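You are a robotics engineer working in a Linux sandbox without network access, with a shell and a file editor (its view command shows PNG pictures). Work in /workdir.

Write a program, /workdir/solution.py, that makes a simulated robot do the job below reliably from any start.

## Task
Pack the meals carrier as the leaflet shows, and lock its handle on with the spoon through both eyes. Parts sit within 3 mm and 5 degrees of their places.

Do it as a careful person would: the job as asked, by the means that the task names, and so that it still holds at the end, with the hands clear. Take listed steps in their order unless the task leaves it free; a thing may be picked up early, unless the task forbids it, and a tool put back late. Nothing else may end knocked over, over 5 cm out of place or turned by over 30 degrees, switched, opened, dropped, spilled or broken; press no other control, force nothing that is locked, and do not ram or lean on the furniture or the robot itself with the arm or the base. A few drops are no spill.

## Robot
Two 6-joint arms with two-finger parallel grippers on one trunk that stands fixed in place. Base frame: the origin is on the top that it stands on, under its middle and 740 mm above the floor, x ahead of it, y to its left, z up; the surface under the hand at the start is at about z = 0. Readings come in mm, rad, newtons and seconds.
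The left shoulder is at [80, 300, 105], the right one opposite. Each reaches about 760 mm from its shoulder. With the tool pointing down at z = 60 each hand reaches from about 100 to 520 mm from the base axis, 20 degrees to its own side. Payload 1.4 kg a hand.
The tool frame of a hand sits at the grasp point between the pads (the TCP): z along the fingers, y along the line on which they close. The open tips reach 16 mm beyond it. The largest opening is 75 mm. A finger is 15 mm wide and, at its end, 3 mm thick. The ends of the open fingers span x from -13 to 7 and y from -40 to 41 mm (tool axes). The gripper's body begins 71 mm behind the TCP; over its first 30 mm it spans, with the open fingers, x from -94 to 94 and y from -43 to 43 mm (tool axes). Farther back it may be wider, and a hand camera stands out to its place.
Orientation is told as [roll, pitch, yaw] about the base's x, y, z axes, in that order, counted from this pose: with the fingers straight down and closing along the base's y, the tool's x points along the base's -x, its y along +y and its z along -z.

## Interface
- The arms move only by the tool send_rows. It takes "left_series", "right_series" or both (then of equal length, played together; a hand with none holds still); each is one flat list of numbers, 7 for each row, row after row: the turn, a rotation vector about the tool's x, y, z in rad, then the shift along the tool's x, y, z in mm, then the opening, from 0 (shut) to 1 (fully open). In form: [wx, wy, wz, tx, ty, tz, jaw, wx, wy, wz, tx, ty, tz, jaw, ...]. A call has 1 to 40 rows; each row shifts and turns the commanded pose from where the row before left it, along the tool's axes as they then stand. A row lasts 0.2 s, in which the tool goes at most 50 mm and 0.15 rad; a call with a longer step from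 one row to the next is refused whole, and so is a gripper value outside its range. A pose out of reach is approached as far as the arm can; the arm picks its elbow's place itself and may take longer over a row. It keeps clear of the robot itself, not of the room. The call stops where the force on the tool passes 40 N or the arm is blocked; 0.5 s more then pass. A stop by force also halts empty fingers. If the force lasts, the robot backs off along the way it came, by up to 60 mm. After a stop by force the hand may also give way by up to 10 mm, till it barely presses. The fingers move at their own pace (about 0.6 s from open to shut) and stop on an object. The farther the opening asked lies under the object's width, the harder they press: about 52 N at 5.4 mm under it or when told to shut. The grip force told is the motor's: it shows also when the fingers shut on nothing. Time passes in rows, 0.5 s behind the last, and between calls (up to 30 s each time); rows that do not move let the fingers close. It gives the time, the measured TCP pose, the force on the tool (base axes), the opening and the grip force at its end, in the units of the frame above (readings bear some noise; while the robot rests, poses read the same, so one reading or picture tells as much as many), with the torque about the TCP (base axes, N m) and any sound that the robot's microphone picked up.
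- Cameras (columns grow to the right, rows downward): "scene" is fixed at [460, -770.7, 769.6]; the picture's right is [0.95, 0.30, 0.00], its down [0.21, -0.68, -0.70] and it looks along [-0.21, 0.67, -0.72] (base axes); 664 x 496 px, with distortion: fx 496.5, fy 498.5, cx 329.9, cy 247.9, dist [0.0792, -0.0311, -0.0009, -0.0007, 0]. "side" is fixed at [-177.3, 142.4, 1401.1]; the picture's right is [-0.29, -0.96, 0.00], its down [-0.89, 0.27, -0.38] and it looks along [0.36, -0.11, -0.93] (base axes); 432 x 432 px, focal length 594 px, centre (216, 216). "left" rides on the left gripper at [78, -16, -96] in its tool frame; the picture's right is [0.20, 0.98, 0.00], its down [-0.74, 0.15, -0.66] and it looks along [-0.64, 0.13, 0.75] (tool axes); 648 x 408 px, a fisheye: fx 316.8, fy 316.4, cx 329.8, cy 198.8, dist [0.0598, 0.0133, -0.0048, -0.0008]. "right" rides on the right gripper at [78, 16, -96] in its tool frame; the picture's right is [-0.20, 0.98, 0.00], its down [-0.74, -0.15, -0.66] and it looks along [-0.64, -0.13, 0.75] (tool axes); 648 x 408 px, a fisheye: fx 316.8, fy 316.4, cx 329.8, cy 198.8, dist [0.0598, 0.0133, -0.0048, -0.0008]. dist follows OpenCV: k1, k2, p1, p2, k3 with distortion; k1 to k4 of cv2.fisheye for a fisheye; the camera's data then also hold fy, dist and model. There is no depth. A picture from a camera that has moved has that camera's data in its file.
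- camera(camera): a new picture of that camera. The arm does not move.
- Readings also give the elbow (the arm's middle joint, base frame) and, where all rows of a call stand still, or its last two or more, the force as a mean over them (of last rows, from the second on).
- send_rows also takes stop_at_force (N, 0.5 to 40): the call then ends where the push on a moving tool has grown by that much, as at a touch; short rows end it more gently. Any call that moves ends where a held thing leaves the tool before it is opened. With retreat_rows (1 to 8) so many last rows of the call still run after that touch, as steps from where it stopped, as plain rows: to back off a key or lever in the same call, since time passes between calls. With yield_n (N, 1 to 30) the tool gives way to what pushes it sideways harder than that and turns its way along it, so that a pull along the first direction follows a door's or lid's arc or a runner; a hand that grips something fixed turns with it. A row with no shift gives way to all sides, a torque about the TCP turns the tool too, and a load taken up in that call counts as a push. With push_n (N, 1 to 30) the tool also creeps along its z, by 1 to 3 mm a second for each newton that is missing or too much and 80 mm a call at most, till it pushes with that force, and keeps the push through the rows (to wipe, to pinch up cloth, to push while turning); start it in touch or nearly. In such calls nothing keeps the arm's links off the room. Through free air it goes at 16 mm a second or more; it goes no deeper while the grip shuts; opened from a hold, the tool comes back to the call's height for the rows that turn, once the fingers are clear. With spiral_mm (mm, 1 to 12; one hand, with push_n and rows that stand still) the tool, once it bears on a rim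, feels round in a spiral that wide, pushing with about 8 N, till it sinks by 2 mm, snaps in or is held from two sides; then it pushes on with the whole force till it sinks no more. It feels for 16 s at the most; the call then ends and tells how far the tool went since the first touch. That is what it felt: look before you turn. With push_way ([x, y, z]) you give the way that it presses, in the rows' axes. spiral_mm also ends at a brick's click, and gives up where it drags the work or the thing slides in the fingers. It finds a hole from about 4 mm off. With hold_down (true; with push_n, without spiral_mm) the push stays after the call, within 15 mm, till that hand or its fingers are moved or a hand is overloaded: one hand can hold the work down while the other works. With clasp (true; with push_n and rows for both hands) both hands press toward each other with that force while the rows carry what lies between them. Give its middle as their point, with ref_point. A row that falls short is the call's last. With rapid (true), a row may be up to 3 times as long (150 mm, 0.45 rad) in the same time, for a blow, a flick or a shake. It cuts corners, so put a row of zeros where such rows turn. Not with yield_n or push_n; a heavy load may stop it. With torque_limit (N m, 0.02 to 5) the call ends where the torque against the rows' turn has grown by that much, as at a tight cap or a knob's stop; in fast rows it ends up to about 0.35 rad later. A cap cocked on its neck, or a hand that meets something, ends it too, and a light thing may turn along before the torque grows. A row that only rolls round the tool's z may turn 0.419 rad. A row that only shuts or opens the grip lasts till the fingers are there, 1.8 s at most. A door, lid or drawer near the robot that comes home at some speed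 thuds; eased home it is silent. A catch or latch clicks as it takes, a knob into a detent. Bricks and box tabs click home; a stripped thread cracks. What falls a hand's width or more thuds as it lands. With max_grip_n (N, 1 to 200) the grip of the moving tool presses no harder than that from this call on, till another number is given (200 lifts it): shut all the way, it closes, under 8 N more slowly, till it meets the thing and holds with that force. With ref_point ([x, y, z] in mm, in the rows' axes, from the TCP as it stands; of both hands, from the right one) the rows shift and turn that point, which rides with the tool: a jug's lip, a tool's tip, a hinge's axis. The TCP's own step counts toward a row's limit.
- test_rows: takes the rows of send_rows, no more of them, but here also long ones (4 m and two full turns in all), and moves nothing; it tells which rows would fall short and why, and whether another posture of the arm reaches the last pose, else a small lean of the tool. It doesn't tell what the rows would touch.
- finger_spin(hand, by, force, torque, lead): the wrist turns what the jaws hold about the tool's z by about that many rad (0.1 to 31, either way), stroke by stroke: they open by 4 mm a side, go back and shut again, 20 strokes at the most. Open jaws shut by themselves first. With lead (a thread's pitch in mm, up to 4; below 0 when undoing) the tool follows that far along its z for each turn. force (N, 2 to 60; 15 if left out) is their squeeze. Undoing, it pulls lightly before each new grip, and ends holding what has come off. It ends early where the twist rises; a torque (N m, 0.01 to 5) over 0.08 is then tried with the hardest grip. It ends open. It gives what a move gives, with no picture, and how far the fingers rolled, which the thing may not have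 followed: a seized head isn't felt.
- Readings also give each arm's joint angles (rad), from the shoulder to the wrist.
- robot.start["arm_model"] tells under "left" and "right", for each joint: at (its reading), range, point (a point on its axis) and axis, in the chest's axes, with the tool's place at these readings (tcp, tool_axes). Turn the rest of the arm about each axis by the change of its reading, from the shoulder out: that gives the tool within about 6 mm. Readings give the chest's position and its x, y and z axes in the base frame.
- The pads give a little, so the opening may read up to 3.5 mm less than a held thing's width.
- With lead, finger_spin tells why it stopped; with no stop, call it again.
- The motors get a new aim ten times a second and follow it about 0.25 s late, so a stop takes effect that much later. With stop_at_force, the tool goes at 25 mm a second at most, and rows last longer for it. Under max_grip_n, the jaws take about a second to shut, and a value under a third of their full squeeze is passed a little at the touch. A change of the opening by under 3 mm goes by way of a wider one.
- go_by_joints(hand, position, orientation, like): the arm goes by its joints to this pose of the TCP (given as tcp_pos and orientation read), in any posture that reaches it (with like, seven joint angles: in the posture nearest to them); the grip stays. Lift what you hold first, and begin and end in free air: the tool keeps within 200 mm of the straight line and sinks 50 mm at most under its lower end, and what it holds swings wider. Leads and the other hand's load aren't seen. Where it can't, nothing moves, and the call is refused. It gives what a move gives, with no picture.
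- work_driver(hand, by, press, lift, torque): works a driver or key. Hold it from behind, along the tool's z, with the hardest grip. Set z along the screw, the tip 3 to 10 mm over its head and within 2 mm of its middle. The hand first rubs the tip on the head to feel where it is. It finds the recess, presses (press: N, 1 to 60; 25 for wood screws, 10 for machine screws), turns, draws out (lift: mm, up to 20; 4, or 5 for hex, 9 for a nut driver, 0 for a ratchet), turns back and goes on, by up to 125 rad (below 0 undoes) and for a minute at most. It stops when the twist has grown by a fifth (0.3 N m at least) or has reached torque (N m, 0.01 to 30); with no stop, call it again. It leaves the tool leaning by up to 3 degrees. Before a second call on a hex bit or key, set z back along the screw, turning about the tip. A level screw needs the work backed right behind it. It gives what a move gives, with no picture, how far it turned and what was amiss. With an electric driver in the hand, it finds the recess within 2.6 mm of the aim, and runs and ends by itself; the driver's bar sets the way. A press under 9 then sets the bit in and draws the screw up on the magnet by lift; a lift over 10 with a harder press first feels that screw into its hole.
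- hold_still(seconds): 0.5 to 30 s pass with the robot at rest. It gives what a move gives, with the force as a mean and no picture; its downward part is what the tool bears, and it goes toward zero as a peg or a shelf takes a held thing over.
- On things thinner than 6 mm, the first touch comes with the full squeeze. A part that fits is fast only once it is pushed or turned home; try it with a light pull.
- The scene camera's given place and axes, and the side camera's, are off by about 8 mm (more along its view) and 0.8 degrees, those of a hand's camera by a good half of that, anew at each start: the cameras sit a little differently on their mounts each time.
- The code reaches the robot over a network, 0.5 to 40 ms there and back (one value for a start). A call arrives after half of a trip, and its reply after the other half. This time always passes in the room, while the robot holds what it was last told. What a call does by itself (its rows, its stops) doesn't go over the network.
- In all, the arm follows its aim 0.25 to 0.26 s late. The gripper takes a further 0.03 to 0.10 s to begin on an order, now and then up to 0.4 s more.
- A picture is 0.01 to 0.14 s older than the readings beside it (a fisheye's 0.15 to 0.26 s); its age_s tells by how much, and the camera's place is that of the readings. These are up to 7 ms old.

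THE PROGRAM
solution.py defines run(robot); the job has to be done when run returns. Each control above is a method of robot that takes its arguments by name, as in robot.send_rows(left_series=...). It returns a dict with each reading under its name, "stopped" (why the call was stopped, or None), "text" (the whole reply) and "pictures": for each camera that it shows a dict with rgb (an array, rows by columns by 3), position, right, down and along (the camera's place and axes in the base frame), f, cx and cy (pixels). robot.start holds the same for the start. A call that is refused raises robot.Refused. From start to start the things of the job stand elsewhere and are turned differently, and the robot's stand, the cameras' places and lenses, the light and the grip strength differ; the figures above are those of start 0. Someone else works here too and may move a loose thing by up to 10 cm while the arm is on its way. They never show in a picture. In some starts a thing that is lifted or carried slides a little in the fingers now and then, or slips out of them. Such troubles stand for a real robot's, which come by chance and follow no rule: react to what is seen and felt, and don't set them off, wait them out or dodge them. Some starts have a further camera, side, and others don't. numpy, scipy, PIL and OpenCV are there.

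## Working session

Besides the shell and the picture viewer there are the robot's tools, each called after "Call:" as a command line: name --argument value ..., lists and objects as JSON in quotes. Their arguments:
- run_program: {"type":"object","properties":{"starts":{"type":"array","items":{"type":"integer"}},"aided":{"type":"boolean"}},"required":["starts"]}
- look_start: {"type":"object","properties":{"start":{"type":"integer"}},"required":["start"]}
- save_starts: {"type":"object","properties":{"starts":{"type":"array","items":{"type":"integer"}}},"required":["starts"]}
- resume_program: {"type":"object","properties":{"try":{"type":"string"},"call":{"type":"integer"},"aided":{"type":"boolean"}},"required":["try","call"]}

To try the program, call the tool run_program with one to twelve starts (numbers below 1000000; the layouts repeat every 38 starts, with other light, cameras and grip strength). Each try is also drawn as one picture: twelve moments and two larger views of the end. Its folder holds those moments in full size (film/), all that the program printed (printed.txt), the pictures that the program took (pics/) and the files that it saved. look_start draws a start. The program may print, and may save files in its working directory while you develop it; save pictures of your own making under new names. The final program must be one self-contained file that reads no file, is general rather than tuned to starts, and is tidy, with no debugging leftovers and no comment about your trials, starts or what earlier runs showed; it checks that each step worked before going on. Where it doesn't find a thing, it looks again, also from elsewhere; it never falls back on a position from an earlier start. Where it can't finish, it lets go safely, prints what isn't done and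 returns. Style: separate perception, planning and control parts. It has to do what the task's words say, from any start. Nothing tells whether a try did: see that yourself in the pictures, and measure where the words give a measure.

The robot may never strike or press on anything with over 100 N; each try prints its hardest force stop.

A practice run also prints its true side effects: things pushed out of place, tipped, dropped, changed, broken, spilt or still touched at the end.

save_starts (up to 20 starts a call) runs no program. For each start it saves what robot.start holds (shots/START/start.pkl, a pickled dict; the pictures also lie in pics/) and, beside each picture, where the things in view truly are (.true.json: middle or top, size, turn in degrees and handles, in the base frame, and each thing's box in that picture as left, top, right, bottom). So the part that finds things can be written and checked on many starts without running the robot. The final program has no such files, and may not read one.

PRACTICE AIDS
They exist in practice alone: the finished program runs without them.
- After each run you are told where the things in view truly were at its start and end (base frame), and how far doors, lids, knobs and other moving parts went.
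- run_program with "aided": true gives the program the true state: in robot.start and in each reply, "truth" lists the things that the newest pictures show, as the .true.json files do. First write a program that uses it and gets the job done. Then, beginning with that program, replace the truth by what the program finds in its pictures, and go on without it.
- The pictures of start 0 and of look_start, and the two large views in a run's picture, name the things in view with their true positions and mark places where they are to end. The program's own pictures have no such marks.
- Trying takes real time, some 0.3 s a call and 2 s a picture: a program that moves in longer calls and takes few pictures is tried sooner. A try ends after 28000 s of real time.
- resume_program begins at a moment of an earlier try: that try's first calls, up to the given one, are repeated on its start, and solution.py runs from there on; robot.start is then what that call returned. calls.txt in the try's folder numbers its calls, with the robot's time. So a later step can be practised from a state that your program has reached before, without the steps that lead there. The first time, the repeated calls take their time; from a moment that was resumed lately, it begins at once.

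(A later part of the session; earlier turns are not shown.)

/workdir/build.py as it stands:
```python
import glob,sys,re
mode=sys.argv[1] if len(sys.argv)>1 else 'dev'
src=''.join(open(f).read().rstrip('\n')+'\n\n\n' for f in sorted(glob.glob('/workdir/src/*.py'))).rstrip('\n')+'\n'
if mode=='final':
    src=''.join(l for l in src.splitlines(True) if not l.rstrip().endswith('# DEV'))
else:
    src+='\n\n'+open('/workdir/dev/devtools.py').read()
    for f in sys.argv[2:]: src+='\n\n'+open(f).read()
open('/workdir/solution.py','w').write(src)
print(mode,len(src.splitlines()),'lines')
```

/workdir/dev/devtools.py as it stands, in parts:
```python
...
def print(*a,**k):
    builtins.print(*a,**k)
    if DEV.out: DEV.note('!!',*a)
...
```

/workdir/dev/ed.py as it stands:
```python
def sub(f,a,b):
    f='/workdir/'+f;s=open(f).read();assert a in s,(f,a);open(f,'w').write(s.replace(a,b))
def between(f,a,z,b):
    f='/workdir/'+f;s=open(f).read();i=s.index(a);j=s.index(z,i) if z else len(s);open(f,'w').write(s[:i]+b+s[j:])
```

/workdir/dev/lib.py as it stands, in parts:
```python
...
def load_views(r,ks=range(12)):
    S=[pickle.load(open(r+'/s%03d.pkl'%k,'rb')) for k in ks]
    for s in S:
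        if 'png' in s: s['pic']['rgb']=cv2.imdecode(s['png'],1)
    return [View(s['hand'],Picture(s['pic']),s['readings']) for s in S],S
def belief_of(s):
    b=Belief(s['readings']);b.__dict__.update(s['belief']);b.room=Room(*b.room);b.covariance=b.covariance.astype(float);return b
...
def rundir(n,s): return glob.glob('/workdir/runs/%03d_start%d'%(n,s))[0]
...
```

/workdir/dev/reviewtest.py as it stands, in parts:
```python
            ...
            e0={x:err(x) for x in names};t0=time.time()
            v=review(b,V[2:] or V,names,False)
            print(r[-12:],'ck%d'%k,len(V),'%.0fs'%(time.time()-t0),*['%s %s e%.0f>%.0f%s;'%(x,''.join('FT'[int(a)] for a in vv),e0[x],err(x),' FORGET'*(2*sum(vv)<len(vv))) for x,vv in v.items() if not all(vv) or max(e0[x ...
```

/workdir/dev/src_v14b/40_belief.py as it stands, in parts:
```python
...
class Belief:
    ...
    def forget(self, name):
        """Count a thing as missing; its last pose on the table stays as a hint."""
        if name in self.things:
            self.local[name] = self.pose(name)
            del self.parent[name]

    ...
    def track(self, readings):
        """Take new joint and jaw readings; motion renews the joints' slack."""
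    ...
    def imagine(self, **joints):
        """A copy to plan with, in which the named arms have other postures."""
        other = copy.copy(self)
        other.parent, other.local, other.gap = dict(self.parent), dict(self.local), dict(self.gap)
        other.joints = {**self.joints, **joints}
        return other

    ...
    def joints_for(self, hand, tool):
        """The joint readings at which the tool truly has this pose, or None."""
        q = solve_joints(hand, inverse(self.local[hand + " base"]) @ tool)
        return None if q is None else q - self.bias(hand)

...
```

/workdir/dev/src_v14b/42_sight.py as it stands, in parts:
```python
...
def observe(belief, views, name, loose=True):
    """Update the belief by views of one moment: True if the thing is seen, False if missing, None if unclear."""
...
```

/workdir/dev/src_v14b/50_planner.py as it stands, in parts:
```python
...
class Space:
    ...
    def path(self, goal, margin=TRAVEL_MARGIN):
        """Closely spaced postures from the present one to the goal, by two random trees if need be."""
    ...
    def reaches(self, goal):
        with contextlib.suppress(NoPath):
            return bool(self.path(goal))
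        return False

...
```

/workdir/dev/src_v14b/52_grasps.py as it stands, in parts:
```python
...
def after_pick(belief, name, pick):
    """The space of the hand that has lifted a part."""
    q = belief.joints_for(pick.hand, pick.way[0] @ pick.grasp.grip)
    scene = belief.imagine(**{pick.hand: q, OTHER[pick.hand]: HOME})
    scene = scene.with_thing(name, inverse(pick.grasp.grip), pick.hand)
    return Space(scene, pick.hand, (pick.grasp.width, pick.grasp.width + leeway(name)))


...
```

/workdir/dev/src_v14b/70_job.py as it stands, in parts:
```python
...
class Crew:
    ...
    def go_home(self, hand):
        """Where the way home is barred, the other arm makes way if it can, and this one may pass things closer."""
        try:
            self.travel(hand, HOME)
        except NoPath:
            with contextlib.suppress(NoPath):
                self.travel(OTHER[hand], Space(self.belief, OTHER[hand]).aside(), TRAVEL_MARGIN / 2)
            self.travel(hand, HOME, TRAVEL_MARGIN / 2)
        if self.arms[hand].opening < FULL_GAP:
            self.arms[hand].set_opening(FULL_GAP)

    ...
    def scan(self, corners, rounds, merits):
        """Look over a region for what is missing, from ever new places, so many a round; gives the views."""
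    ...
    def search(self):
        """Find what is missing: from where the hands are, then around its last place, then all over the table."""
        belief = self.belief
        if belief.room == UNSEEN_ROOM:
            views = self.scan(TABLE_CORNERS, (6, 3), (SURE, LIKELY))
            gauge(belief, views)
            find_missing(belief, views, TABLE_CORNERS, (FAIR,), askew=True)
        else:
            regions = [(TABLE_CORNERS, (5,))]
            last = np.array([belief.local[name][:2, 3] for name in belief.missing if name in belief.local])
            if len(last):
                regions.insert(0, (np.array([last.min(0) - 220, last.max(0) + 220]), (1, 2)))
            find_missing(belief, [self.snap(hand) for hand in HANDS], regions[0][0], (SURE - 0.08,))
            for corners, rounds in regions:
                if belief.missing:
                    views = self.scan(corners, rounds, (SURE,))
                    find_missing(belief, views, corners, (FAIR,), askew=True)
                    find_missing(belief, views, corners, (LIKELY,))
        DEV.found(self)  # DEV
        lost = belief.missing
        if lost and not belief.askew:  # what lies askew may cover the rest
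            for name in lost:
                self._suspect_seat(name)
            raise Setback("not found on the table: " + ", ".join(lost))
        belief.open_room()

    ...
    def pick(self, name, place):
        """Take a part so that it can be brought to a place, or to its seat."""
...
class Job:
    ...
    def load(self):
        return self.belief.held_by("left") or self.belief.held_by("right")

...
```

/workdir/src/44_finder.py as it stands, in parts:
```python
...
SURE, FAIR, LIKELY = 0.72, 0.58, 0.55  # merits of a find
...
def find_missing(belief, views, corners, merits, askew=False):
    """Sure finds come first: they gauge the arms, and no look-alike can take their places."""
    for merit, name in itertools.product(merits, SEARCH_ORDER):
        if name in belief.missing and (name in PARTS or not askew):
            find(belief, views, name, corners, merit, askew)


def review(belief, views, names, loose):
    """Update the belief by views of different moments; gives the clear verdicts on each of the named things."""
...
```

```bash
cd /workdir && awk '/== ck6 /{p=1} p{print; n++} n>48{exit}' runs/035_start236/trace.txt | grep -v " step " | cut -c1-250
```

```text
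 451 == ck6 call 348
 472   guess empty tin s0.62 (411,-147) m0.76 t0.86 f0.90/11
 472 FOUND frame(280,208,57)~0 rice (280,207,87)~1 dal t(280,208,47)~1 curry(279,207,17)~0 empty(411,-147,0)~3 cup(403,-72,0)~18 lid(419,238,0)~1 handl(428,68,85)~1 spoon(404,-350,-100)~2 rest(407,-343,78)~3 leafl(604,-194,-85)~1 missing []
 472 TRUE [] ASKEW []
 472 ERRAND empty tin seat
 482    #90 r empty tin n76 sup 0.70 z1.0 d 1.8/0.1 W[410.4 -148.7 0.1 | 0.0 -0.0 y-0.0] 
 482    #90 r handle    n58 sup 0.95 z1.8 d 1.1/0.2 W[428.9 68.8 -0.1 | 0.0 -0.1 y85.4] 
 482    #90 r leaflet   n118 sup 0.97 z4.7 d 1.7/0.1 W[604.9 -194.8 0.1 | 0.2 -0.0 y-85.5] 
 486    #91 r empty tin n144 sup 0.81 z2.0 d 1.8/0.3 W[409.5 -147.3 0.2 | 0.0 0.1 y0.0] 
 490    #92 r empty tin n68 sup 0.82 z2.9 d 2.0/0.1 W[410.2 -146.4 -0.4 | -0.1 -0.1 y0.0] 
 490   gate [-0.7 -1.1  1.9] 3
 494 right grip 2.9
 500    #93 r empty tin n61 sup 0.85 z1.6 d 3.1/1.7 W[409.1 -151.8 77.5 | -0.4 -0.1 y1.1] 
 500 cost 1.4
 513    #95 l frame     n144 sup 0.82 z1.1 d 1.3/0.5 W[280.5 207.9 -0.1 | 0.1 -0.1 y57.8] 
 513    #94 r curry tin n39 sup 0.77 z1.4 d 1.2/0.1 [-0.9 0.2 89.2 | 0.4 0.0 y-40.0] 
 513    #95 l curry tin n153 sup 0.64 z1.0 d 0.3/0.1 [-1.4 -0.0 89.0 | 0.2 -0.1 y-40.0] 
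 513    #95 l empty tin n56 sup 0.74 z3.1 d 1.1/1.7 [0.8 -101.9 163.0 | -1.5 -0.7 y9.0] 
 513    #94 r empty tin n126 sup 0.69 z5.2 d 0.5/1.2 [0.8 -102.2 163.0 | -2.5 -0.5 y9.2] 
 520    #96 r frame     n62 sup 0.79 z1.2 d 1.3/0.3 W[280.5 208.1 0.1 | 0.0 0.1 y57.7] 
 520    #97 l frame     n144 sup 0.83 z1.0 d 0.4/0.1 W[280.6 208.0 -0.0 | 0.0 -0.0 y57.7] 
 520    #97 l curry tin n142 sup 0.68 z0.8 d 0.2/0.1 [-1.3 0.3 89.1 | 0.2 0.1 y-40.0] 
 520    #96 r empty tin n125 sup 0.78 z1.7 d 0.2/0.4 [-1.1 -35.5 165.1 | -0.2 0.0 y10.4] 
 520    #97 l empty tin n83 sup 0.74 z1.4 d 0.5/0.2 [-1.2 -35.4 165.1 | -0.2 -0.2 y10.5] 
 520   gate [-0.6  0.5  0.1] 8
```

```bash
cd /workdir && export OMP_NUM_THREADS=1 OPENBLAS_NUM_THREADS=1 && cat > dev/t5.py <<'E'
exec(open('/workdir/dev/lib.py').read())
r=rundir(35,236)
V,S=load_views(r,range(86,90));s=pickle.load(open(r+'/s090.pkl','rb'));b=belief_of(s)
print(np.linalg.eigvalsh(b.covariance)[:3])
names=['cup','leaflet','handle','rest','frame','lid']
print(review(b,V,names,False))
E
python dev/t5.py; sed -n '/^class Fit/,$p' src/30_pictures.py; grep " cup " runs/035_start236/trace.txt | head -24 | cut -c1-200
```

```text
[-0. -0. -0.]
   #-1 l leaflet   n55 sup 0.99 z0.7 d 1.7/0.1 W[604.3 -194.2 -0.1 | -0.0 0.0 y-85.4] 
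   #-1 r leaflet   n105 sup 0.99 z2.1 d 2.1/0.2 W[604.3 -194.3 0.0 | 0.1 0.0 y-85.4] 
   #-1 l cup       n104 sup 0.87 z4.2 d 11.4/1.4 W[403.7 -72.4 -0.3 | -0.0 0.0 y-0.0] 
   #-1 l leaflet   n129 sup 0.16 z1.7 d 1.1/0.3 W[604.6 -193.7 -0.8 | 0.2 0.0 y-85.2] 
   #-1 l handle    n103 sup 0.18 z3.4 d 2.0/0.5 W[430.6 68.0 0.5 | -0.4 -0.1 y85.1] 
   #-1 l rest      n68 sup 0.34 z1.2 d 0.6/0.1 W[407.4 -343.9 -0.4 | 0.0 0.0 y78.4] 
   #-1 l frame     n38 sup 0.72 z5.3 d 2.2/0.5 W[281.8 206.5 0.0 | 0.3 -0.1 y57.5] 
   #-1 r cup       n52 sup 0.83 z7.7 d 16.6/1.8 W[403.2 -72.3 -0.3 | 0.0 0.0 y-0.0] 
   #-1 r leaflet   n70 sup 0.03 z0.8 d 0.8/0.2 W[604.6 -193.7 0.4 | -0.0 0.1 y-85.2] 
   #-1 r handle    n118 sup 0.12 z0.5 d 0.3/0.1 W[429.2 68.9 -0.2 | 0.0 -0.0 y85.3] 
   #-1 r rest      n56 sup 0.05 z0.8 d 0.9/0.1 W[406.4 -343.7 -0.6 | 0.0 -0.0 y78.3] 
   #-1 r frame     n79 sup 0.42 z3.0 d 4.4/0.7 W[285.4 208.6 1.3 | 0.1 -0.2 y56.9] 
   #-1 r lid       n87 sup 0.10 z1.8 d 2.2/0.2 W[419.9 238.8 -2.1 | 0.1 0.1 y-0.1] 
{'cup': [True, True], 'leaflet': [True, True, False], 'handle': [False, False], 'rest': [False], 'frame': [True], 'lid': []}
class Fit:
    """A shape matched to a picture's edges, starting from a Gaussian belief about its pose."""

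    def __init__(self, picture, expected, covariance, visible_edges, rng):
        self.picture, self.expected, self.visible_edges = picture, expected, visible_edges
        values, vectors = np.linalg.eigh(covariance)
        self.root = vectors * np.sqrt(np.maximum(values, 1e-14))
        self.support, self.merit = 0.0, -np.inf  # the share of edge points that are met, and that less the surprise
        self.count = 0  # DEV
        self.points, self.tangents = visible_edges(expected)
        if len(self.points) >= 16:
            for start in self._coarse_starts(rng):
                self._refine(start)

    def _pose_at(self, z):
        return self.expected @ exp_twist(self.root @ z)

    def _coarse_starts(self, rng):
        """Promising poses, in units of the belief's spread, by an annealed random search."""
        stride = max(1, len(self.points) // 90)
        points, tangents = self.points[::stride], self.tangents[::stride]

        def search(mean, root, count):
            outline = Outline(self.picture, self._pose_at(mean), points, tangents)
            flow = outline.flow @ self.root
            reach = np.sqrt(np.mean(np.sum((flow @ root) ** 2, axis=(1, 2))))
            steps = rng.standard_normal((count, 6)) @ root.T
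            pixels = outline.pixels + (steps @ flow.reshape(-1, 6).T).reshape(count, -1, 2)
            index = self.picture.index_of(pixels)
            score = self.picture.edge_nearness(index, outline.normals, np.clip(0.4 * reach, 2.5, 9)).mean(1)
            return mean + steps[np.argsort(0.004 * np.sum((mean + steps) ** 2, 1) - score)], flow, reach

        starts = [np.zeros(6)]
        if search(starts[0], np.eye(6), 1)[2] < 1.2:
            return starts
        ranked, flow, reach = search(starts[0], 1.3 * np.eye(6), 3000)
        for _ in range(3):
            mean, root = ranked[0], 0.45 * np.eye(6)
            apart = np.linalg.norm((ranked - mean) @ flow.reshape(-1, 6).T, axis=1) / np.sqrt(len(flow))
            ranked = ranked[apart > 0.4 * reach]
            for _ in range(5):
                elite, _, left = search(mean, root, 300)
                mean = elite[:12].mean(0)
                root = np.linalg.cholesky(np.cov(elite[:24].T) + 0.12 * root @ root.T)
                if left < 2.0:
                    break
            starts.append(mean)
        return starts

    def _refine(self, z):
        """Robust Gauss-Newton steps; the result is kept if it is the best so far."""
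        points, tangents = self.visible_edges(self._pose_at(z)) if z.any() else (self.points, self.tangents)
        if len(points) < 16:
            return
        glow = GLOW
        share = min(1.0, 30 / len(points)) / 0.35**2
        for spread in (2.0, 1.5, 1.1, 0.9, 0.8, 0.7):
            outline = Outline(self.picture, self._pose_at(z), points, tangents)
            offset, strength, contrast = self.picture.edges_across(outline.pixels, outline.normals, spread)
            trust = np.clip((strength - 2.0) / 5.0, 0, 1)
            weight = share * trust * np.maximum(0, 1 - ((offset + glow * contrast) / (2 * spread)) ** 2) ** 2
            # Bright faces look a little larger than they are: that glow is a seventh unknown.
            J = np.c_[outline.across @ self.root, -contrast]
            target = offset + J[:, :6] @ z
            prior = np.diag([1, 1, 1, 1, 1, 1, 6.0])
            solution = np.linalg.solve(J.T * weight @ J + prior, J.T * weight @ target + prior[6] * GLOW)
            z, glow = solution[:6], solution[6]
        residual = target - J @ solution
        hits = np.clip(strength - 2.0, 0, 1.5) / 1.5 * np.exp(-0.5 * (residual / 0.7) ** 2)
        support = hits.sum() / max(len(points), 0.8 * len(self.points))
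        merit = support - 0.004 * z @ z
        if merit > self.merit:
            J = np.c_[outline.across, -contrast]
            A, b = J.T * weight @ J, J.T * weight @ target
            A[6, 6] += prior[6, 6]
            b[6] += prior[6, 6] * GLOW
            self.information = A[:6, :6] - np.outer(A[:6, 6], A[6, :6]) / A[6, 6]
            self.pull = b[:6] - A[:6, 6] * b[6] / A[6, 6]
            self.support, self.merit = support, merit
            self.surprise, self.pose, self.count = np.linalg.norm(z), self._pose_at(z), len(points)  # DEV
            self.dbg = (points, outline, offset, residual, weight / share, contrast, glow, hits)  # DEV


  65   guess cup s0.56 (405,-75) m0.81 t0.62 f-0.79/72
  65    #2 l cup       n104 sup 0.85 z1.1 d 4.1/0.3 W[405.5 -73.7 -0.1 | 0.1 -0.0 y0.0] 
  65    #3 r cup       n104 sup 0.85 z1.9 d 2.2/0.3 W[404.9 -72.7 -0.7 | 0.0 0.1 y-0.1] 
  65    #4 l cup       n104 sup 0.82 z0.6 d 0.3/0.0 W[403.9 -72.7 -0.2 | 0.0 -0.0 y0.0] 
  65    #7 r cup       n104 sup 0.85 z1.1 d 0.7/0.1 W[403.9 -72.9 -0.2 | 0.0 -0.0 y-0.0] 
  65    #11 r cup       n96 sup 0.75 z1.8 d 1.3/0.2 W[403.5 -72.6 -0.2 | 0.0 0.0 y0.0] 
 169    #26 l cup       n54 sup 0.88 z1.8 d 0.9/0.2 W[403.6 -72.5 -0.2 | -0.0 0.0 y0.0] 
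 431    #80 r cup       n104 sup 0.85 z1.5 d 1.3/0.2 W[403.7 -72.5 -0.2 | 0.0 0.1 y0.0] 
 544 ERRAND cup seat
 555    #104 l cup       n104 sup 0.82 z2.9 d 16.2/0.3 W[393.0 -61.8 0.3 | -0.0 -0.1 y0.0] DIST1.0
 555 !! Setback: the cup has moved
 555 ERRAND cup seat
 558    #105 l cup       n104 sup 0.81 z0.9 d 0.7/0.1 W[392.8 -60.1 0.1 | 0.0 -0.0 y0.0] 
 562    #106 l cup       n104 sup 0.80 z1.2 d 0.8/0.2 W[392.8 -59.9 0.0 | 0.1 -0.0 y0.0] 
 566    #107 l cup       n104 sup 0.83 z2.4 d 0.6/0.4 W[393.4 -60.6 -0.1 | 0.2 -0.1 y0.0] 
 575    #108 l cup       n73 sup 0.82 z0.4 d 0.8/0.6 W[393.4 -59.6 80.7 | 0.4 0.2 y0.2] 
 587    #109 l cup       n73 sup 0.82 z2.2 d 0.6/0.5 [1.1 1.1 237.0 | -0.6 -0.2 y-69.5] 
 596    #111 l cup       n36 sup 0.93 z1.2 d 0.3/0.2 [0.8 0.8 139.6 | -0.0 -0.1 y-69.7] 
 596    #112 r cup       n73 sup 0.90 z1.4 d 0.3/0.5 [0.7 1.0 139.6 | -0.1 0.2 y-69.7] 
 598    #113 l cup       n30 sup 0.94 z0.8 d 0.2/0.3 [0.2 -1.3 136.5 | -0.1 0.3 y-69.7] 
 598    #114 r cup       n73 sup 0.88 z1.6 d 0.5/0.3 [0.5 -1.5 136.4 | -0.3 0.6 y-69.6] 
 602    #115 l cup       n37 sup 0.93 z0.7 d 0.2/0.2 [-0.6 0.4 140.1 | 0.1 0.1 y-70.1] 
 602    #116 r cup       n72 sup 0.92 z1.4 d 0.5/0.2 [-0.7 0.6 140.3 | -0.1 0.1 y-70.2] 
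 603    #118 r cup       n72 sup 0.89 z1.3 d 0.4/0.3 [0.9 -0.8 136.3 | -0.1 0.4 y-69.8] 
```

```bash
cd /workdir && export OMP_NUM_THREADS=1 OPENBLAS_NUM_THREADS=1 && cp dev/src_v14/44_finder.py dev/src_v14/54_layout.py dev/src_v14/52_grasps.py src/ && python - <<'E'
exec(open('dev/ed.py').read())
s=open('src/44_finder.py').read().rstrip('\n')+'''


def forget_displaced(belief, views):
    """What falls may push other things aside: those count as missing that several views show to be gone."""
    scene, votes = copy.deepcopy(belief), {name: 0 for name in belief.things if belief.parent[name] is None}
    for view, name in itertools.product(views, votes):
        scene.track(view.readings)
        votes[name] += {True: 1, None: 0, False: -1}[observe(scene.imagine(), [view], name, loose=False)]
    for name, vote in votes.items():
        if vote < -1:
            belief.forget(name)
'''
open('src/44_finder.py','w').write(s)
f='src/70_job.py'
sub(f,'''            for corners, rounds in regions:
                if belief.missing:
                    views = self.scan(corners, rounds, (SURE,))
                    find_missing(belief, views, corners, (FAIR,), askew=True)
''','''            for count, (corners, rounds) in enumerate(regions):
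                if belief.missing or belief.strays and not count:
                    views = self.scan(corners, rounds, (SURE,))
                    find_missing(belief, views, corners, (FAIR,), askew=True)
                    forget_displaced(belief, views)
''')
sub('src/52_grasps.py','''        with contextlib.suppress(NoPath):
            if pick:
                after_pick(belief, name, pick).path(belief.joints_for(pick.hand, delivery[0] @ pick.grasp.grip))
            return pick
''','''        goal = pick and belief.joints_for(pick.hand, delivery[0] @ pick.grasp.grip)
        if pick is None or after_pick(belief, name, pick).reaches(goal):
            return pick
''')
f='dev/reviewtest.py'
between(f,"            v=review(",None,'''            before=set(b.things);forget_displaced(b,V[2:] or V);gone=before-set(b.things)
            if gone:
                last=np.array([b.local[x][:2,3] for x in gone]);find_missing(b,V[2:] or V,np.array([last.min(0)-220,last.max(0)+220]),(LIKELY,))
            print(r[-12:],'ck%d'%k,len(V),'%.0fs'%(time.time()-t0),*['%s e%.0f>%.0f%s;'%(x,e0.get(x,-1),err(x) if x in b.things else -1,' FORGET'*(x in gone)) for x in before if x in gone or e0.get(x,0)>9],flush=True)
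''')
E
diff -r src dev/src_v14; (python dev/reviewtest.py 0 032 033 035 028 027 > dev/o1 2>&1 &) ; python dev/reviewtest.py 1 032 033 035 028 027 > dev/o2 2>&1; sleep 20; cat dev/o1 dev/o2 | wc -l; cat dev/o1 dev/o2 | grep ';\|Err'; head -3 dev/o1
```

```text
diff -r src/44_finder.py dev/src_v14/44_finder.py
319,329d318
< 
< 
< def forget_displaced(belief, views):
<     """What falls may push other things aside: those count as missing that several views show to be gone."""
<     scene, votes = copy.deepcopy(belief), {name: 0 for name in belief.things if belief.parent[name] is None}
<     for view, name in itertools.product(views, votes):
<         scene.track(view.readings)
<         votes[name] += {True: 1, None: 0, False: -1}[observe(scene.imagine(), [view], name, loose=False)]
<     for name, vote in votes.items():
<         if vote < -1:
<             belief.forget(name)
diff -r src/50_planner.py dev/src_v14/50_planner.py
151,155d150
<     def reaches(self, goal):
<         with contextlib.suppress(NoPath):
<             return bool(self.path(goal))
<         return False
< 
291c286,287
<             if Space(belief, hand).reaches(q):
---
>             with contextlib.suppress(NoPath):
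>                 Space(belief, hand).path(q)
diff -r src/52_grasps.py dev/src_v14/52_grasps.py
247,248c247,249
<         goal = pick and belief.joints_for(pick.hand, delivery[0] @ pick.grasp.grip)
<         if pick is None or after_pick(belief, name, pick).reaches(goal):
---
>         with contextlib.suppress(NoPath):
>             if pick:
>                 after_pick(belief, name, pick).path(belief.joints_for(pick.hand, delivery[0] @ pick.grasp.grip))
diff -r src/70_job.py dev/src_v14/70_job.py
112,113c112,113
<             for count, (corners, rounds) in enumerate(regions):
<                 if belief.missing or belief.strays and not count:
---
>             for corners, rounds in regions:
>                 if belief.missing:
116d115
<                     forget_displaced(belief, views)
150
035_start239 ck10 6 1s handle e23>23;
027_start107 ck1 14 3s leaflet e1065>1065; frame e82>82;
027_start169 ck4 2 0s frame e11>11; spoon e27>27;
027_start169 ck8 6 1s spoon e27>27;
035_start236 ck6 6 1s cup e18>18;
035_start242 ck2 24 11s frame e37>1 FORGET;
035_start242 ck3 12 6s frame e37>1 FORGET;
035_start242 ck4 12 6s frame e38>1 FORGET;
035_start242 ck5 12 6s frame e38>1 FORGET;
032_start208 ck1 6 1s
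032_start208 ck5 6 1s
032_start214 ck3 2 1s
```

```bash
cd /workdir && cp -r src dev/src_v15 && python build.py final && python dev/unused.py; awk 'length>120' solution.py | head; grep -c DEV solution.py; python -c "import solution" && cp solution.py dev/final_v15.py; rm -rf __pycache__; sed -n 1,40p solution.py
```

```text
final 2655 lines
unused ['run']
0
"""Packs the meals carrier as its leaflet shows, and locks the handle on with the spoon.

The leaflet's order, into the frame: rice, dal, curry, the empty tin, the pickle cup in its middle,
the lid, the handle, and the spoon through both eyes.

Perception  Edge models of the parts are fitted to the hand cameras' pictures. One Kalman filter holds
            the parts' poses together with the errors of the soft arms and of the cameras' mounts.
Planning    Chooses where the frame stands, the hand and the grasp for each part, free paths, and the
            places from which the idle hand watches the working one.
Control     Goes into tight places in short, checked steps, and only when the pictures show that it is
            in line. After a setback it backs out, looks again and goes on from what it sees.
"""

import contextlib
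import copy
import functools
import itertools
from collections import namedtuple

import cv2
import numpy as np
from scipy.spatial import ConvexHull
from scipy.spatial.distance import cdist
from scipy.spatial.transform import Rotation

# =============================================================================
# Geometry and kinematics (mm, rad; poses are 4 x 4, twists are shift then turn)
# =============================================================================

HANDS = ("left", "right")
SIDE = {"left": 1, "right": -1}
OTHER = {"left": "right", "right": "left"}
UP = np.array([0.0, 0.0, 1.0])
FINGERS_DOWN = np.diag([-1.0, 1.0, -1.0])
JOINT_LOW = np.array([-2.583, -1.536, 0.035, -1.536, 0.035, -2.059])
JOINT_HIGH = np.array([3.019, 2.059, 3.054, 1.536, 3.107, 2.059])
FULL_GAP = 75.0


def rot(vector):
```

Call:
run_program --starts '[243,244,245,246,247,248,249,250,251,252,253,254]'

```text
start 243: the program ran to its end; ended at 1001 s after 734 calls; force stops 0; side effects: none; picture: runs/036_start243/film.png
truly, at the start (base frame, mm): carrier frame middle [189.0, 194.0, 110.0], turned -179.0 degrees; boiled rice tin middle [258.0, 351.0, 24.0], turned 84.0 degrees; dal tin middle [304.0, 13.0, 24.0], turned -74.0 degrees; chicken curry tin middle [177.0, 601.0, 24.0], turned 13.0 degrees; empty tin middle [173.0, -140.0, 24.0], turned 164.0 degrees; pickle cup middle [415.0, 167.0, 14.0], turned 82.0 degrees; carrier lid middle [529.0, 478.0, 12.0], turned -151.0 degrees; carrier handle middle [386.0, 345.0, 30.0], turned -84.0 degrees; locking spoon middle [444.0, -65.0, 24.0], turned -84.0 degrees; spoon rest middle [443.0, -63.0, 12.0], turned -84.0 degrees; leaflet middle [649.0, 156.0, 133.0], turned -99.0 degrees; dough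 roll middle [170.0, -540.0, 37.0], turned -90.0 degrees; steel saucer middle [170.0, -540.0, 6.0], turned -90.0 degrees
truly, at the end (base frame, mm): carrier frame middle [241.0, 178.0, 110.0], turned -105.0 degrees; boiled rice tin middle [241.0, 178.0, 29.0], turned -38.0 degrees; dal tin middle [241.0, 178.0, 71.0], turned 32.0 degrees; chicken curry tin middle [241.0, 179.0, 113.0], turned -153.0 degrees; empty tin middle [241.0, 178.0, 155.0], turned -158.0 degrees; pickle cup middle [241.0, 178.0, 149.0], turned 107.0 degrees; carrier lid middle [242.0, 178.0, 185.0], turned 166.0 degrees; carrier handle middle [242.0, 178.0, 227.0], turned -105.0 degrees; locking spoon middle [236.0, 160.0, 201.0], turned -105.0 degrees; dough roll middle [170.0, -540.0, 37.0], turned -90.0 degrees; spoon rest middle [443.0, -63.0, 12.0], turned -84.0 degrees; leaflet middle [649.0, 156.0, 133.0], turned -99.0 degrees
Setback: the frame does not show where it should be
Setback: the left arm stopped: stopped in row 2 (left hand): the held thing left the tool; the commanded pose is now the measured one
Setback: the left arm stopped: stopped in row 2 (left hand): the held thing left the tool; the commanded pose is now the measured one
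Setback: the left arm stopped: stopped in row 2 (left hand): the held thing left the tool; the commanded pose is now the measured one
The carrier is packed and locked.

start 244: the program ran to its end; ended at 793 s after 622 calls; force stops 0; side effects: none; picture: runs/036_start244/film.png
truly, at the start (base frame, mm): carrier frame middle [388.0, 271.0, 110.0], turned -89.0 degrees; boiled rice tin middle [234.0, 376.0, 24.0], turned 168.0 degrees; dal tin middle [166.0, 93.0, 24.0], turned 172.0 degrees; chicken curry tin middle [161.0, 528.0, 24.0], turned -37.0 degrees; empty tin middle [224.0, -172.0, 24.0], turned 94.0 degrees; pickle cup middle [304.0, 114.0, 14.0], turned -58.0 degrees; carrier lid middle [378.0, 638.0, 12.0], turned 81.0 degrees; carrier handle middle [412.0, 442.0, 30.0], turned -102.0 degrees; locking spoon middle [443.0, -13.0, 24.0], turned -83.0 degrees; dough roll middle [170.0, -440.0, 37.0], turned -90.0 degrees; steel saucer middle [170.0, -440.0, 6.0], turned -90.0 degrees; spoon rest middle [443.0, -11.0, 12.0], turned -83.0 degrees; leaflet middle [644.0, 228.0, 133.0], turned -88.0 degrees
truly, at the end (base frame, mm): carrier frame middle [422.0, 179.0, 110.0], turned -135.0 degrees; boiled rice tin middle [423.0, 178.0, 29.0], turned -169.0 degrees; dal tin middle [422.0, 178.0, 71.0], turned -75.0 degrees; chicken curry tin middle [423.0, 178.0, 113.0], turned -112.0 degrees; empty tin middle [422.0, 178.0, 155.0], turned 168.0 degrees; pickle cup middle [423.0, 177.0, 149.0], turned -94.0 degrees; carrier lid middle [422.0, 178.0, 185.0], turned -5.0 degrees; carrier handle middle [422.0, 178.0, 227.0], turned -135.0 degrees; locking spoon middle [409.0, 164.0, 201.0], turned -135.0 degrees; dough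 roll middle [170.0, -440.0, 37.0], turned -90.0 degrees; steel saucer middle [170.0, -440.0, 6.0], turned -90.0 degrees; leaflet middle [644.0, 228.0, 133.0], turned -88.0 degrees
Setback: the curry tin has moved
The carrier is packed and locked.

start 245: the program ran to its end; ended at 796 s after 616 calls; force stops 0; side effects: none; picture: runs/036_start245/film.png
truly, at the start (base frame, mm): carrier frame middle [306.0, 156.0, 110.0], turned -127.0 degrees; boiled rice tin middle [210.0, 336.0, 24.0], turned 4.0 degrees; dal tin middle [317.0, -2.0, 24.0], turned 91.0 degrees; chicken curry tin middle [179.0, 508.0, 24.0], turned 176.0 degrees; empty tin middle [155.0, -88.0, 24.0], turned 23.0 degrees; pickle cup middle [439.0, 226.0, 14.0], turned 66.0 degrees; carrier lid middle [563.0, 560.0, 12.0], turned -4.0 degrees; carrier handle middle [376.0, 383.0, 30.0], turned -114.0 degrees; locking spoon middle [438.0, -30.0, 24.0], turned -95.0 degrees; leaflet middle [601.0, 147.0, 133.0], turned -91.0 degrees; spoon rest middle [438.0, -28.0, 12.0], turned -95.0 degrees; steel saucer middle [170.0, -540.0, 6.0], turned -90.0 degrees
truly, at the end (base frame, mm): carrier frame middle [306.0, 156.0, 110.0], turned -127.0 degrees; boiled rice tin middle [306.0, 156.0, 29.0], turned 6.0 degrees; dal tin middle [307.0, 157.0, 71.0], turned 141.0 degrees; chicken curry tin middle [307.0, 156.0, 113.0], turned 148.0 degrees; empty tin middle [306.0, 155.0, 155.0], turned 95.0 degrees; pickle cup middle [307.0, 156.0, 149.0], turned 59.0 degrees; carrier lid middle [307.0, 155.0, 185.0], turned -71.0 degrees; carrier handle middle [307.0, 156.0, 227.0], turned -127.0 degrees; locking spoon middle [294.0, 142.0, 201.0], turned -126.0 degrees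; leaflet middle [601.0, 147.0, 133.0], turned -91.0 degrees; spoon rest middle [438.0, -28.0, 12.0], turned -95.0 degrees
Setback: the dal tin does not show where it should be
The carrier is packed and locked.

start 246: the program ran to its end; ended at 939 s after 766 calls; force stops 0; side effects: none; picture: runs/036_start246/film.png
truly, at the start (base frame, mm): carrier frame middle [219.0, -2.0, 110.0], turned 32.0 degrees; boiled rice tin middle [224.0, 165.0, 24.0], turned -94.0 degrees; dal tin middle [267.0, -205.0, 24.0], turned -136.0 degrees; chicken curry tin middle [266.0, 330.0, 24.0], turned -43.0 degrees; empty tin middle [355.0, -400.0, 24.0], turned -178.0 degrees; pickle cup middle [396.0, -140.0, 14.0], turned 117.0 degrees; carrier lid middle [445.0, 379.0, 12.0], turned 27.0 degrees; carrier handle middle [426.0, 54.0, 30.0], turned -136.0 degrees; locking spoon middle [486.0, -214.0, 24.0], turned -91.0 degrees; spoon rest middle [486.0, -212.0, 12.0], turned -91.0 degrees; leaflet middle [636.0, -2.0, 133.0], turned -90.0 degrees
truly, at the end (base frame, mm): carrier frame middle [393.0, 211.0, 110.0], turned 62.0 degrees; boiled rice tin middle [394.0, 211.0, 29.0], turned -92.0 degrees; dal tin middle [395.0, 211.0, 71.0], turned -45.0 degrees; chicken curry tin middle [395.0, 211.0, 113.0], turned -61.0 degrees; empty tin middle [394.0, 211.0, 155.0], turned -98.0 degrees; pickle cup middle [396.0, 210.0, 149.0], turned 141.0 degrees; carrier lid middle [394.0, 211.0, 185.0], turned -10.0 degrees; carrier handle middle [394.0, 211.0, 227.0], turned -118.0 degrees; locking spoon middle [384.0, 194.0, 201.0], turned -118.0 degrees; spoon rest middle [486.0, -212.0, 12.0], turned -91.0 degrees
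The carrier is packed and locked.

start 247: the program ran to its end; ended at 877 s after 636 calls; force stops 0; side effects: none; picture: runs/036_start247/film.png
truly, at the start (base frame, mm): carrier frame middle [229.0, 165.0, 110.0], turned 13.0 degrees; boiled rice tin middle [273.0, 333.0, 24.0], turned 97.0 degrees; dal tin middle [85.0, 111.0, 24.0], turned -85.0 degrees; chicken curry tin middle [188.0, 487.0, 24.0], turned -166.0 degrees; empty tin middle [291.0, -9.0, 24.0], turned 34.0 degrees; pickle cup middle [395.0, 118.0, 14.0], turned 57.0 degrees; carrier lid middle [538.0, 494.0, 12.0], turned -43.0 degrees; carrier handle middle [411.0, 275.0, 30.0], turned -107.0 degrees; locking spoon middle [440.0, -122.0, 24.0], turned -102.0 degrees; spoon rest middle [440.0, -120.0, 12.0], turned -102.0 degrees; leaflet middle [623.0, 165.0, 133.0], turned -99.0 degrees; steel saucer middle [170.0, -540.0, 6.0], turned -90.0 degrees
truly, at the end (base frame, mm): carrier frame middle [251.0, 159.0, 110.0], turned 88.0 degrees; boiled rice tin middle [250.0, 159.0, 29.0], turned 153.0 degrees; dal tin middle [251.0, 159.0, 71.0], turned -68.0 degrees; chicken curry tin middle [251.0, 159.0, 113.0], turned 71.0 degrees; empty tin middle [250.0, 158.0, 155.0], turned 32.0 degrees; pickle cup middle [250.0, 159.0, 149.0], turned 114.0 degrees; carrier lid middle [251.0, 159.0, 185.0], turned -97.0 degrees; carrier handle middle [252.0, 158.0, 227.0], turned -92.0 degrees; locking spoon middle [251.0, 141.0, 201.0], turned -92.0 degrees; spoon rest middle [440.0, -120.0, 12.0], turned -102.0 degrees; leaflet middle [623.0, 165.0, 133.0], turned -99.0 degrees; dough roll middle [170.0, -540.0, 37.0], turned -90.0 degrees; steel saucer middle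 [170.0, -540.0, 6.0], turned -90.0 degrees
Setback: the lid has moved
The carrier is packed and locked.

start 248: the program ran to its end; ended at 1442 s after 1135 calls; force stops 0; side effects: none; picture: runs/036_start248/film.png
truly, at the start (base frame, mm): carrier frame middle [270.0, 11.0, 110.0], turned -15.0 degrees; boiled rice tin middle [297.0, 156.0, 24.0], turned -86.0 degrees; dal tin middle [193.0, -153.0, 24.0], turned -109.0 degrees; chicken curry tin middle [280.0, 309.0, 24.0], turned 132.0 degrees; empty tin middle [273.0, -372.0, 24.0], turned 159.0 degrees; pickle cup middle [442.0, 19.0, 14.0], turned 44.0 degrees; carrier lid middle [434.0, 368.0, 12.0], turned -173.0 degrees; carrier handle middle [453.0, 147.0, 30.0], turned -93.0 degrees; locking spoon middle [367.0, -181.0, 24.0], turned -92.0 degrees; spoon rest middle [367.0, -179.0, 12.0], turned -92.0 degrees; leaflet middle [628.0, 14.0, 133.0], turned -90.0 degrees
truly, at the end (base frame, mm): carrier frame middle [140.0, 165.0, 110.0], turned 79.0 degrees; boiled rice tin middle [141.0, 165.0, 29.0], turned -25.0 degrees; dal tin middle [140.0, 164.0, 71.0], turned -110.0 degrees; chicken curry tin middle [140.0, 164.0, 113.0], turned 67.0 degrees; empty tin middle [140.0, 163.0, 155.0], turned -122.0 degrees; pickle cup middle [100.0, 8.0, 14.0], turned 75.0 degrees; carrier lid middle [434.0, 368.0, 12.0], turned -173.0 degrees; carrier handle middle [453.0, 147.0, 30.0], turned -93.0 degrees; locking spoon middle [367.0, -181.0, 24.0], turned -92.0 degrees; spoon rest middle [367.0, -179.0, 12.0], turned -92.0 degrees
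Setback: the frame does not show where it should be
Setback: the right arm stopped: stopped in row 2 (right hand): the held thing left the tool; the commanded pose is now the measured one
Setback: the curry tin has moved
Setback: the curry tin has moved
Setback: the cup does not show where it should be
Setback: the cup does not show where it should be
Setback: the cup does not show where it should be
Setback: the cup does not show where it should be
Setback: the cup does not show where it should be
Setback: the cup does not show where it should be
Setback: the cup does not show where it should be
Setback: the cup does not show where it should be
Setback: the cup does not show where it should be
Setback: the cup does not show where it should be
Setback: the right arm stopped: stopped in row 17 (right hand): the held thing left the tool; the commanded pose is now the measured one
Setback: the right hand does not come into line
Setback: something is in the way of the right hand
Setback: the fingers did not close on the cup
Setback: the fingers did not close on the cup
Setback: the right hand does not come into line
Not packed: cup, lid, handle, spoon

start 249: the program ran to its end; ended at 959 s after 710 calls; force stops 0; side effects: none; picture: runs/036_start249/film.png
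truly, at the start (base frame, mm): carrier frame middle [195.0, 69.0, 110.0], turned 146.0 degrees; boiled rice tin middle [384.0, 227.0, 24.0], turned -103.0 degrees; dal tin middle [210.0, -96.0, 24.0], turned -67.0 degrees; chicken curry tin middle [224.0, 415.0, 24.0], turned -107.0 degrees; empty tin middle [297.0, -363.0, 24.0], turned -164.0 degrees; pickle cup middle [354.0, -23.0, 14.0], turned 113.0 degrees; carrier lid middle [589.0, 360.0, 12.0], turned -127.0 degrees; carrier handle middle [394.0, 94.0, 30.0], turned -178.0 degrees; locking spoon middle [455.0, -176.0, 24.0], turned -107.0 degrees; spoon rest middle [456.0, -174.0, 12.0], turned -107.0 degrees; leaflet middle [650.0, 7.0, 133.0], turned -95.0 degrees; dough roll middle [170.0, -640.0, 37.0], turned -90.0 degrees; steel saucer middle [170.0, -640.0, 6.0], turned -90.0 degrees
truly, at the end (base frame, mm): carrier frame middle [231.0, 140.0, 110.0], turned -120.0 degrees; boiled rice tin middle [230.0, 140.0, 29.0], turned -66.0 degrees; dal tin middle [231.0, 139.0, 71.0], turned -46.0 degrees; chicken curry tin middle [231.0, 140.0, 113.0], turned 143.0 degrees; empty tin middle [231.0, 140.0, 155.0], turned -95.0 degrees; pickle cup middle [232.0, 139.0, 149.0], turned 113.0 degrees; carrier lid middle [231.0, 139.0, 185.0], turned -167.0 degrees; carrier handle middle [232.0, 139.0, 227.0], turned -120.0 degrees; locking spoon middle [222.0, 123.0, 201.0], turned -120.0 degrees; spoon rest middle [456.0, -174.0, 12.0], turned -107.0 degrees
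Setback: the left arm stopped: stopped in row 1 (left hand): the held thing left the tool; the commanded pose is now the measured one
Setback: the rice tin has moved
The carrier is packed and locked.

start 250: the program ran to its end; ended at 924 s after 712 calls; force stops 0; side effects: none; picture: runs/036_start250/film.png
truly, at the start (base frame, mm): carrier frame middle [281.0, 83.0, 110.0], turned -43.0 degrees; boiled rice tin middle [256.0, 244.0, 24.0], turned -75.0 degrees; dal tin middle [155.0, -108.0, 24.0], turned 69.0 degrees; chicken curry tin middle [240.0, 403.0, 24.0], turned -159.0 degrees; empty tin middle [211.0, -334.0, 24.0], turned 137.0 degrees; pickle cup middle [303.0, -202.0, 14.0], turned 40.0 degrees; carrier lid middle [460.0, 428.0, 12.0], turned 1.0 degrees; carrier handle middle [433.0, 264.0, 30.0], turned -69.0 degrees; locking spoon middle [441.0, -211.0, 24.0], turned -63.0 degrees; spoon rest middle [440.0, -209.0, 12.0], turned -63.0 degrees; leaflet middle [628.0, 6.0, 133.0], turned -92.0 degrees; dough roll middle [170.0, -640.0, 37.0], turned -90.0 degrees; steel saucer middle [170.0, -640.0, 6.0], turned -90.0 degrees
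truly, at the end (base frame, mm): carrier frame middle [380.0, 59.0, 110.0], turned -111.0 degrees; boiled rice tin middle [380.0, 60.0, 29.0], turned 164.0 degrees; dal tin middle [380.0, 59.0, 71.0], turned 97.0 degrees; chicken curry tin middle [380.0, 58.0, 113.0], turned 70.0 degrees; empty tin middle [380.0, 57.0, 155.0], turned -135.0 degrees; pickle cup middle [380.0, 58.0, 149.0], turned 79.0 degrees; carrier lid middle [381.0, 58.0, 185.0], turned -13.0 degrees; carrier handle middle [380.0, 58.0, 227.0], turned -111.0 degrees; locking spoon middle [372.0, 41.0, 201.0], turned -111.0 degrees; spoon rest middle [440.0, -209.0, 12.0], turned -63.0 degrees
Setback: the lid has moved
Setback: the lid has moved
The carrier is packed and locked.

start 251: the program ran to its end; ended at 1096 s after 850 calls; force stops 0; side effects: none; picture: runs/036_start251/film.png
truly, at the start (base frame, mm): carrier frame middle [150.0, -6.0, 110.0], turned 21.0 degrees; boiled rice tin middle [241.0, 154.0, 24.0], turned -87.0 degrees; dal tin middle [177.0, -197.0, 24.0], turned 74.0 degrees; chicken curry tin middle [254.0, 284.0, 24.0], turned -175.0 degrees; empty tin middle [222.0, -358.0, 24.0], turned -43.0 degrees; pickle cup middle [326.0, 44.0, 14.0], turned -41.0 degrees; carrier lid middle [395.0, 440.0, 12.0], turned -140.0 degrees; carrier handle middle [427.0, -73.0, 30.0], turned -14.0 degrees; locking spoon middle [415.0, -247.0, 24.0], turned -64.0 degrees; spoon rest middle [414.0, -245.0, 12.0], turned -64.0 degrees; leaflet middle [624.0, -98.0, 133.0], turned -91.0 degrees
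truly, at the end (base frame, mm): carrier frame middle [226.0, 114.0, 110.0], turned 70.0 degrees; boiled rice tin middle [225.0, 114.0, 29.0], turned 23.0 degrees; dal tin middle [225.0, 114.0, 71.0], turned 66.0 degrees; chicken curry tin middle [226.0, 114.0, 113.0], turned 125.0 degrees; empty tin middle [225.0, 115.0, 155.0], turned 8.0 degrees; pickle cup middle [226.0, 114.0, 149.0], turned 50.0 degrees; carrier lid middle [225.0, 114.0, 185.0], turned 180.0 degrees; carrier handle middle [226.0, 116.0, 227.0], turned 71.0 degrees; locking spoon middle [220.0, 97.0, 201.0], turned -110.0 degrees; spoon rest middle [414.0, -245.0, 12.0], turned -64.0 degrees; leaflet middle [624.0, -98.0, 133.0], turned -91.0 degrees
Setback: the right hand does not come into line
The carrier is packed and locked.

start 252: the program ran to its end; ended at 914 s after 671 calls; force stops 0; side effects: none; picture: runs/036_start252/film.png
truly, at the start (base frame, mm): carrier frame middle [232.0, -46.0, 110.0], turned -71.0 degrees; boiled rice tin middle [285.0, 164.0, 24.0], turned 97.0 degrees; dal tin middle [262.0, -196.0, 24.0], turned -82.0 degrees; chicken curry tin middle [270.0, 346.0, 24.0], turned -176.0 degrees; empty tin middle [186.0, -360.0, 24.0], turned 3.0 degrees; pickle cup middle [398.0, -132.0, 14.0], turned 111.0 degrees; carrier lid middle [439.0, 370.0, 12.0], turned -127.0 degrees; carrier handle middle [416.0, 151.0, 30.0], turned -79.0 degrees; locking spoon middle [384.0, -323.0, 24.0], turned -89.0 degrees; spoon rest middle [383.0, -321.0, 12.0], turned -89.0 degrees; leaflet middle [588.0, -41.0, 133.0], turned -90.0 degrees
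truly, at the end (base frame, mm): carrier frame middle [330.0, 31.0, 110.0], turned -109.0 degrees; boiled rice tin middle [330.0, 30.0, 29.0], turned 99.0 degrees; dal tin middle [330.0, 30.0, 71.0], turned -22.0 degrees; chicken curry tin middle [330.0, 31.0, 113.0], turned 56.0 degrees; empty tin middle [330.0, 31.0, 155.0], turned 113.0 degrees; pickle cup middle [331.0, 31.0, 149.0], turned 152.0 degrees; carrier lid middle [330.0, 30.0, 185.0], turned -156.0 degrees; carrier handle middle [330.0, 30.0, 227.0], turned -110.0 degrees; locking spoon middle [323.0, 14.0, 201.0], turned -109.0 degrees; spoon rest middle [383.0, -321.0, 12.0], turned -89.0 degrees; leaflet middle [588.0, -41.0, 133.0], turned -90.0 degrees
Setback: the right arm stopped: stopped in row 2 (right hand): the held thing left the tool; the commanded pose is now the measured one
The carrier is packed and locked.

start 253: the program ran to its end; ended at 956 s after 706 calls; force stops 0; side effects: none; picture: runs/036_start253/film.png
truly, at the start (base frame, mm): carrier frame middle [226.0, 5.0, 110.0], turned -133.0 degrees; boiled rice tin middle [209.0, 172.0, 24.0], turned -70.0 degrees; dal tin middle [344.0, -154.0, 24.0], turned 3.0 degrees; chicken curry tin middle [277.0, 384.0, 24.0], turned -163.0 degrees; empty tin middle [339.0, -407.0, 24.0], turned 113.0 degrees; pickle cup middle [191.0, -344.0, 14.0], turned 96.0 degrees; carrier lid middle [498.0, 342.0, 12.0], turned -162.0 degrees; carrier handle middle [420.0, 146.0, 30.0], turned -117.0 degrees; locking spoon middle [452.0, -199.0, 24.0], turned -102.0 degrees; spoon rest middle [453.0, -197.0, 12.0], turned -102.0 degrees; leaflet middle [628.0, -67.0, 133.0], turned -98.0 degrees
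truly, at the end (base frame, mm): carrier frame middle [342.0, 1.0, 110.0], turned -127.0 degrees; boiled rice tin middle [342.0, 2.0, 29.0], turned -129.0 degrees; dal tin middle [342.0, 2.0, 71.0], turned 86.0 degrees; chicken curry tin middle [342.0, 1.0, 113.0], turned 72.0 degrees; empty tin middle [341.0, 0.0, 155.0], turned 175.0 degrees; pickle cup middle [341.0, 2.0, 149.0], turned -151.0 degrees; carrier lid middle [342.0, 0.0, 185.0], turned 151.0 degrees; carrier handle middle [342.0, 0.0, 227.0], turned -127.0 degrees; locking spoon middle [331.0, -15.0, 201.0], turned -127.0 degrees; spoon rest middle [453.0, -197.0, 12.0], turned -102.0 degrees
Setback: the frame does not show where it should be
The carrier is packed and locked.

start 254: the program ran to its end; ended at 938 s after 711 calls; force stops 0; side effects: none; picture: runs/036_start254/film.png
truly, at the start (base frame, mm): carrier frame middle [246.0, 12.0, 110.0], turned -177.0 degrees; boiled rice tin middle [235.0, 184.0, 24.0], turned -142.0 degrees; dal tin middle [189.0, -133.0, 24.0], turned -2.0 degrees; chicken curry tin middle [196.0, 369.0, 24.0], turned -121.0 degrees; empty tin middle [304.0, -367.0, 24.0], turned -124.0 degrees; pickle cup middle [376.0, -103.0, 14.0], turned -136.0 degrees; carrier lid middle [581.0, 302.0, 12.0], turned -13.0 degrees; carrier handle middle [420.0, 117.0, 30.0], turned 175.0 degrees; locking spoon middle [484.0, -183.0, 24.0], turned -104.0 degrees; spoon rest middle [484.0, -181.0, 12.0], turned -104.0 degrees; leaflet middle [655.0, -14.0, 133.0], turned -96.0 degrees
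truly, at the end (base frame, mm): carrier frame middle [310.0, 39.0, 110.0], turned -135.0 degrees; boiled rice tin middle [311.0, 40.0, 29.0], turned -127.0 degrees; dal tin middle [310.0, 40.0, 71.0], turned 12.0 degrees; chicken curry tin middle [309.0, 40.0, 113.0], turned 85.0 degrees; empty tin middle [310.0, 39.0, 155.0], turned -39.0 degrees; pickle cup middle [310.0, 41.0, 149.0], turned -121.0 degrees; carrier lid middle [310.0, 39.0, 185.0], turned -69.0 degrees; carrier handle middle [310.0, 38.0, 227.0], turned -135.0 degrees; locking spoon middle [296.0, 26.0, 201.0], turned -135.0 degrees; spoon rest middle [484.0, -181.0, 12.0], turned -104.0 degrees
Setback: the left arm stopped: stopped in row 8 (left hand): the held thing left the tool; the commanded pose is now the measured one
Setback: the left arm stopped: stopped in row 29 (left hand): the held thing left the tool; the commanded pose is now the measured one
The carrier is packed and locked.
```

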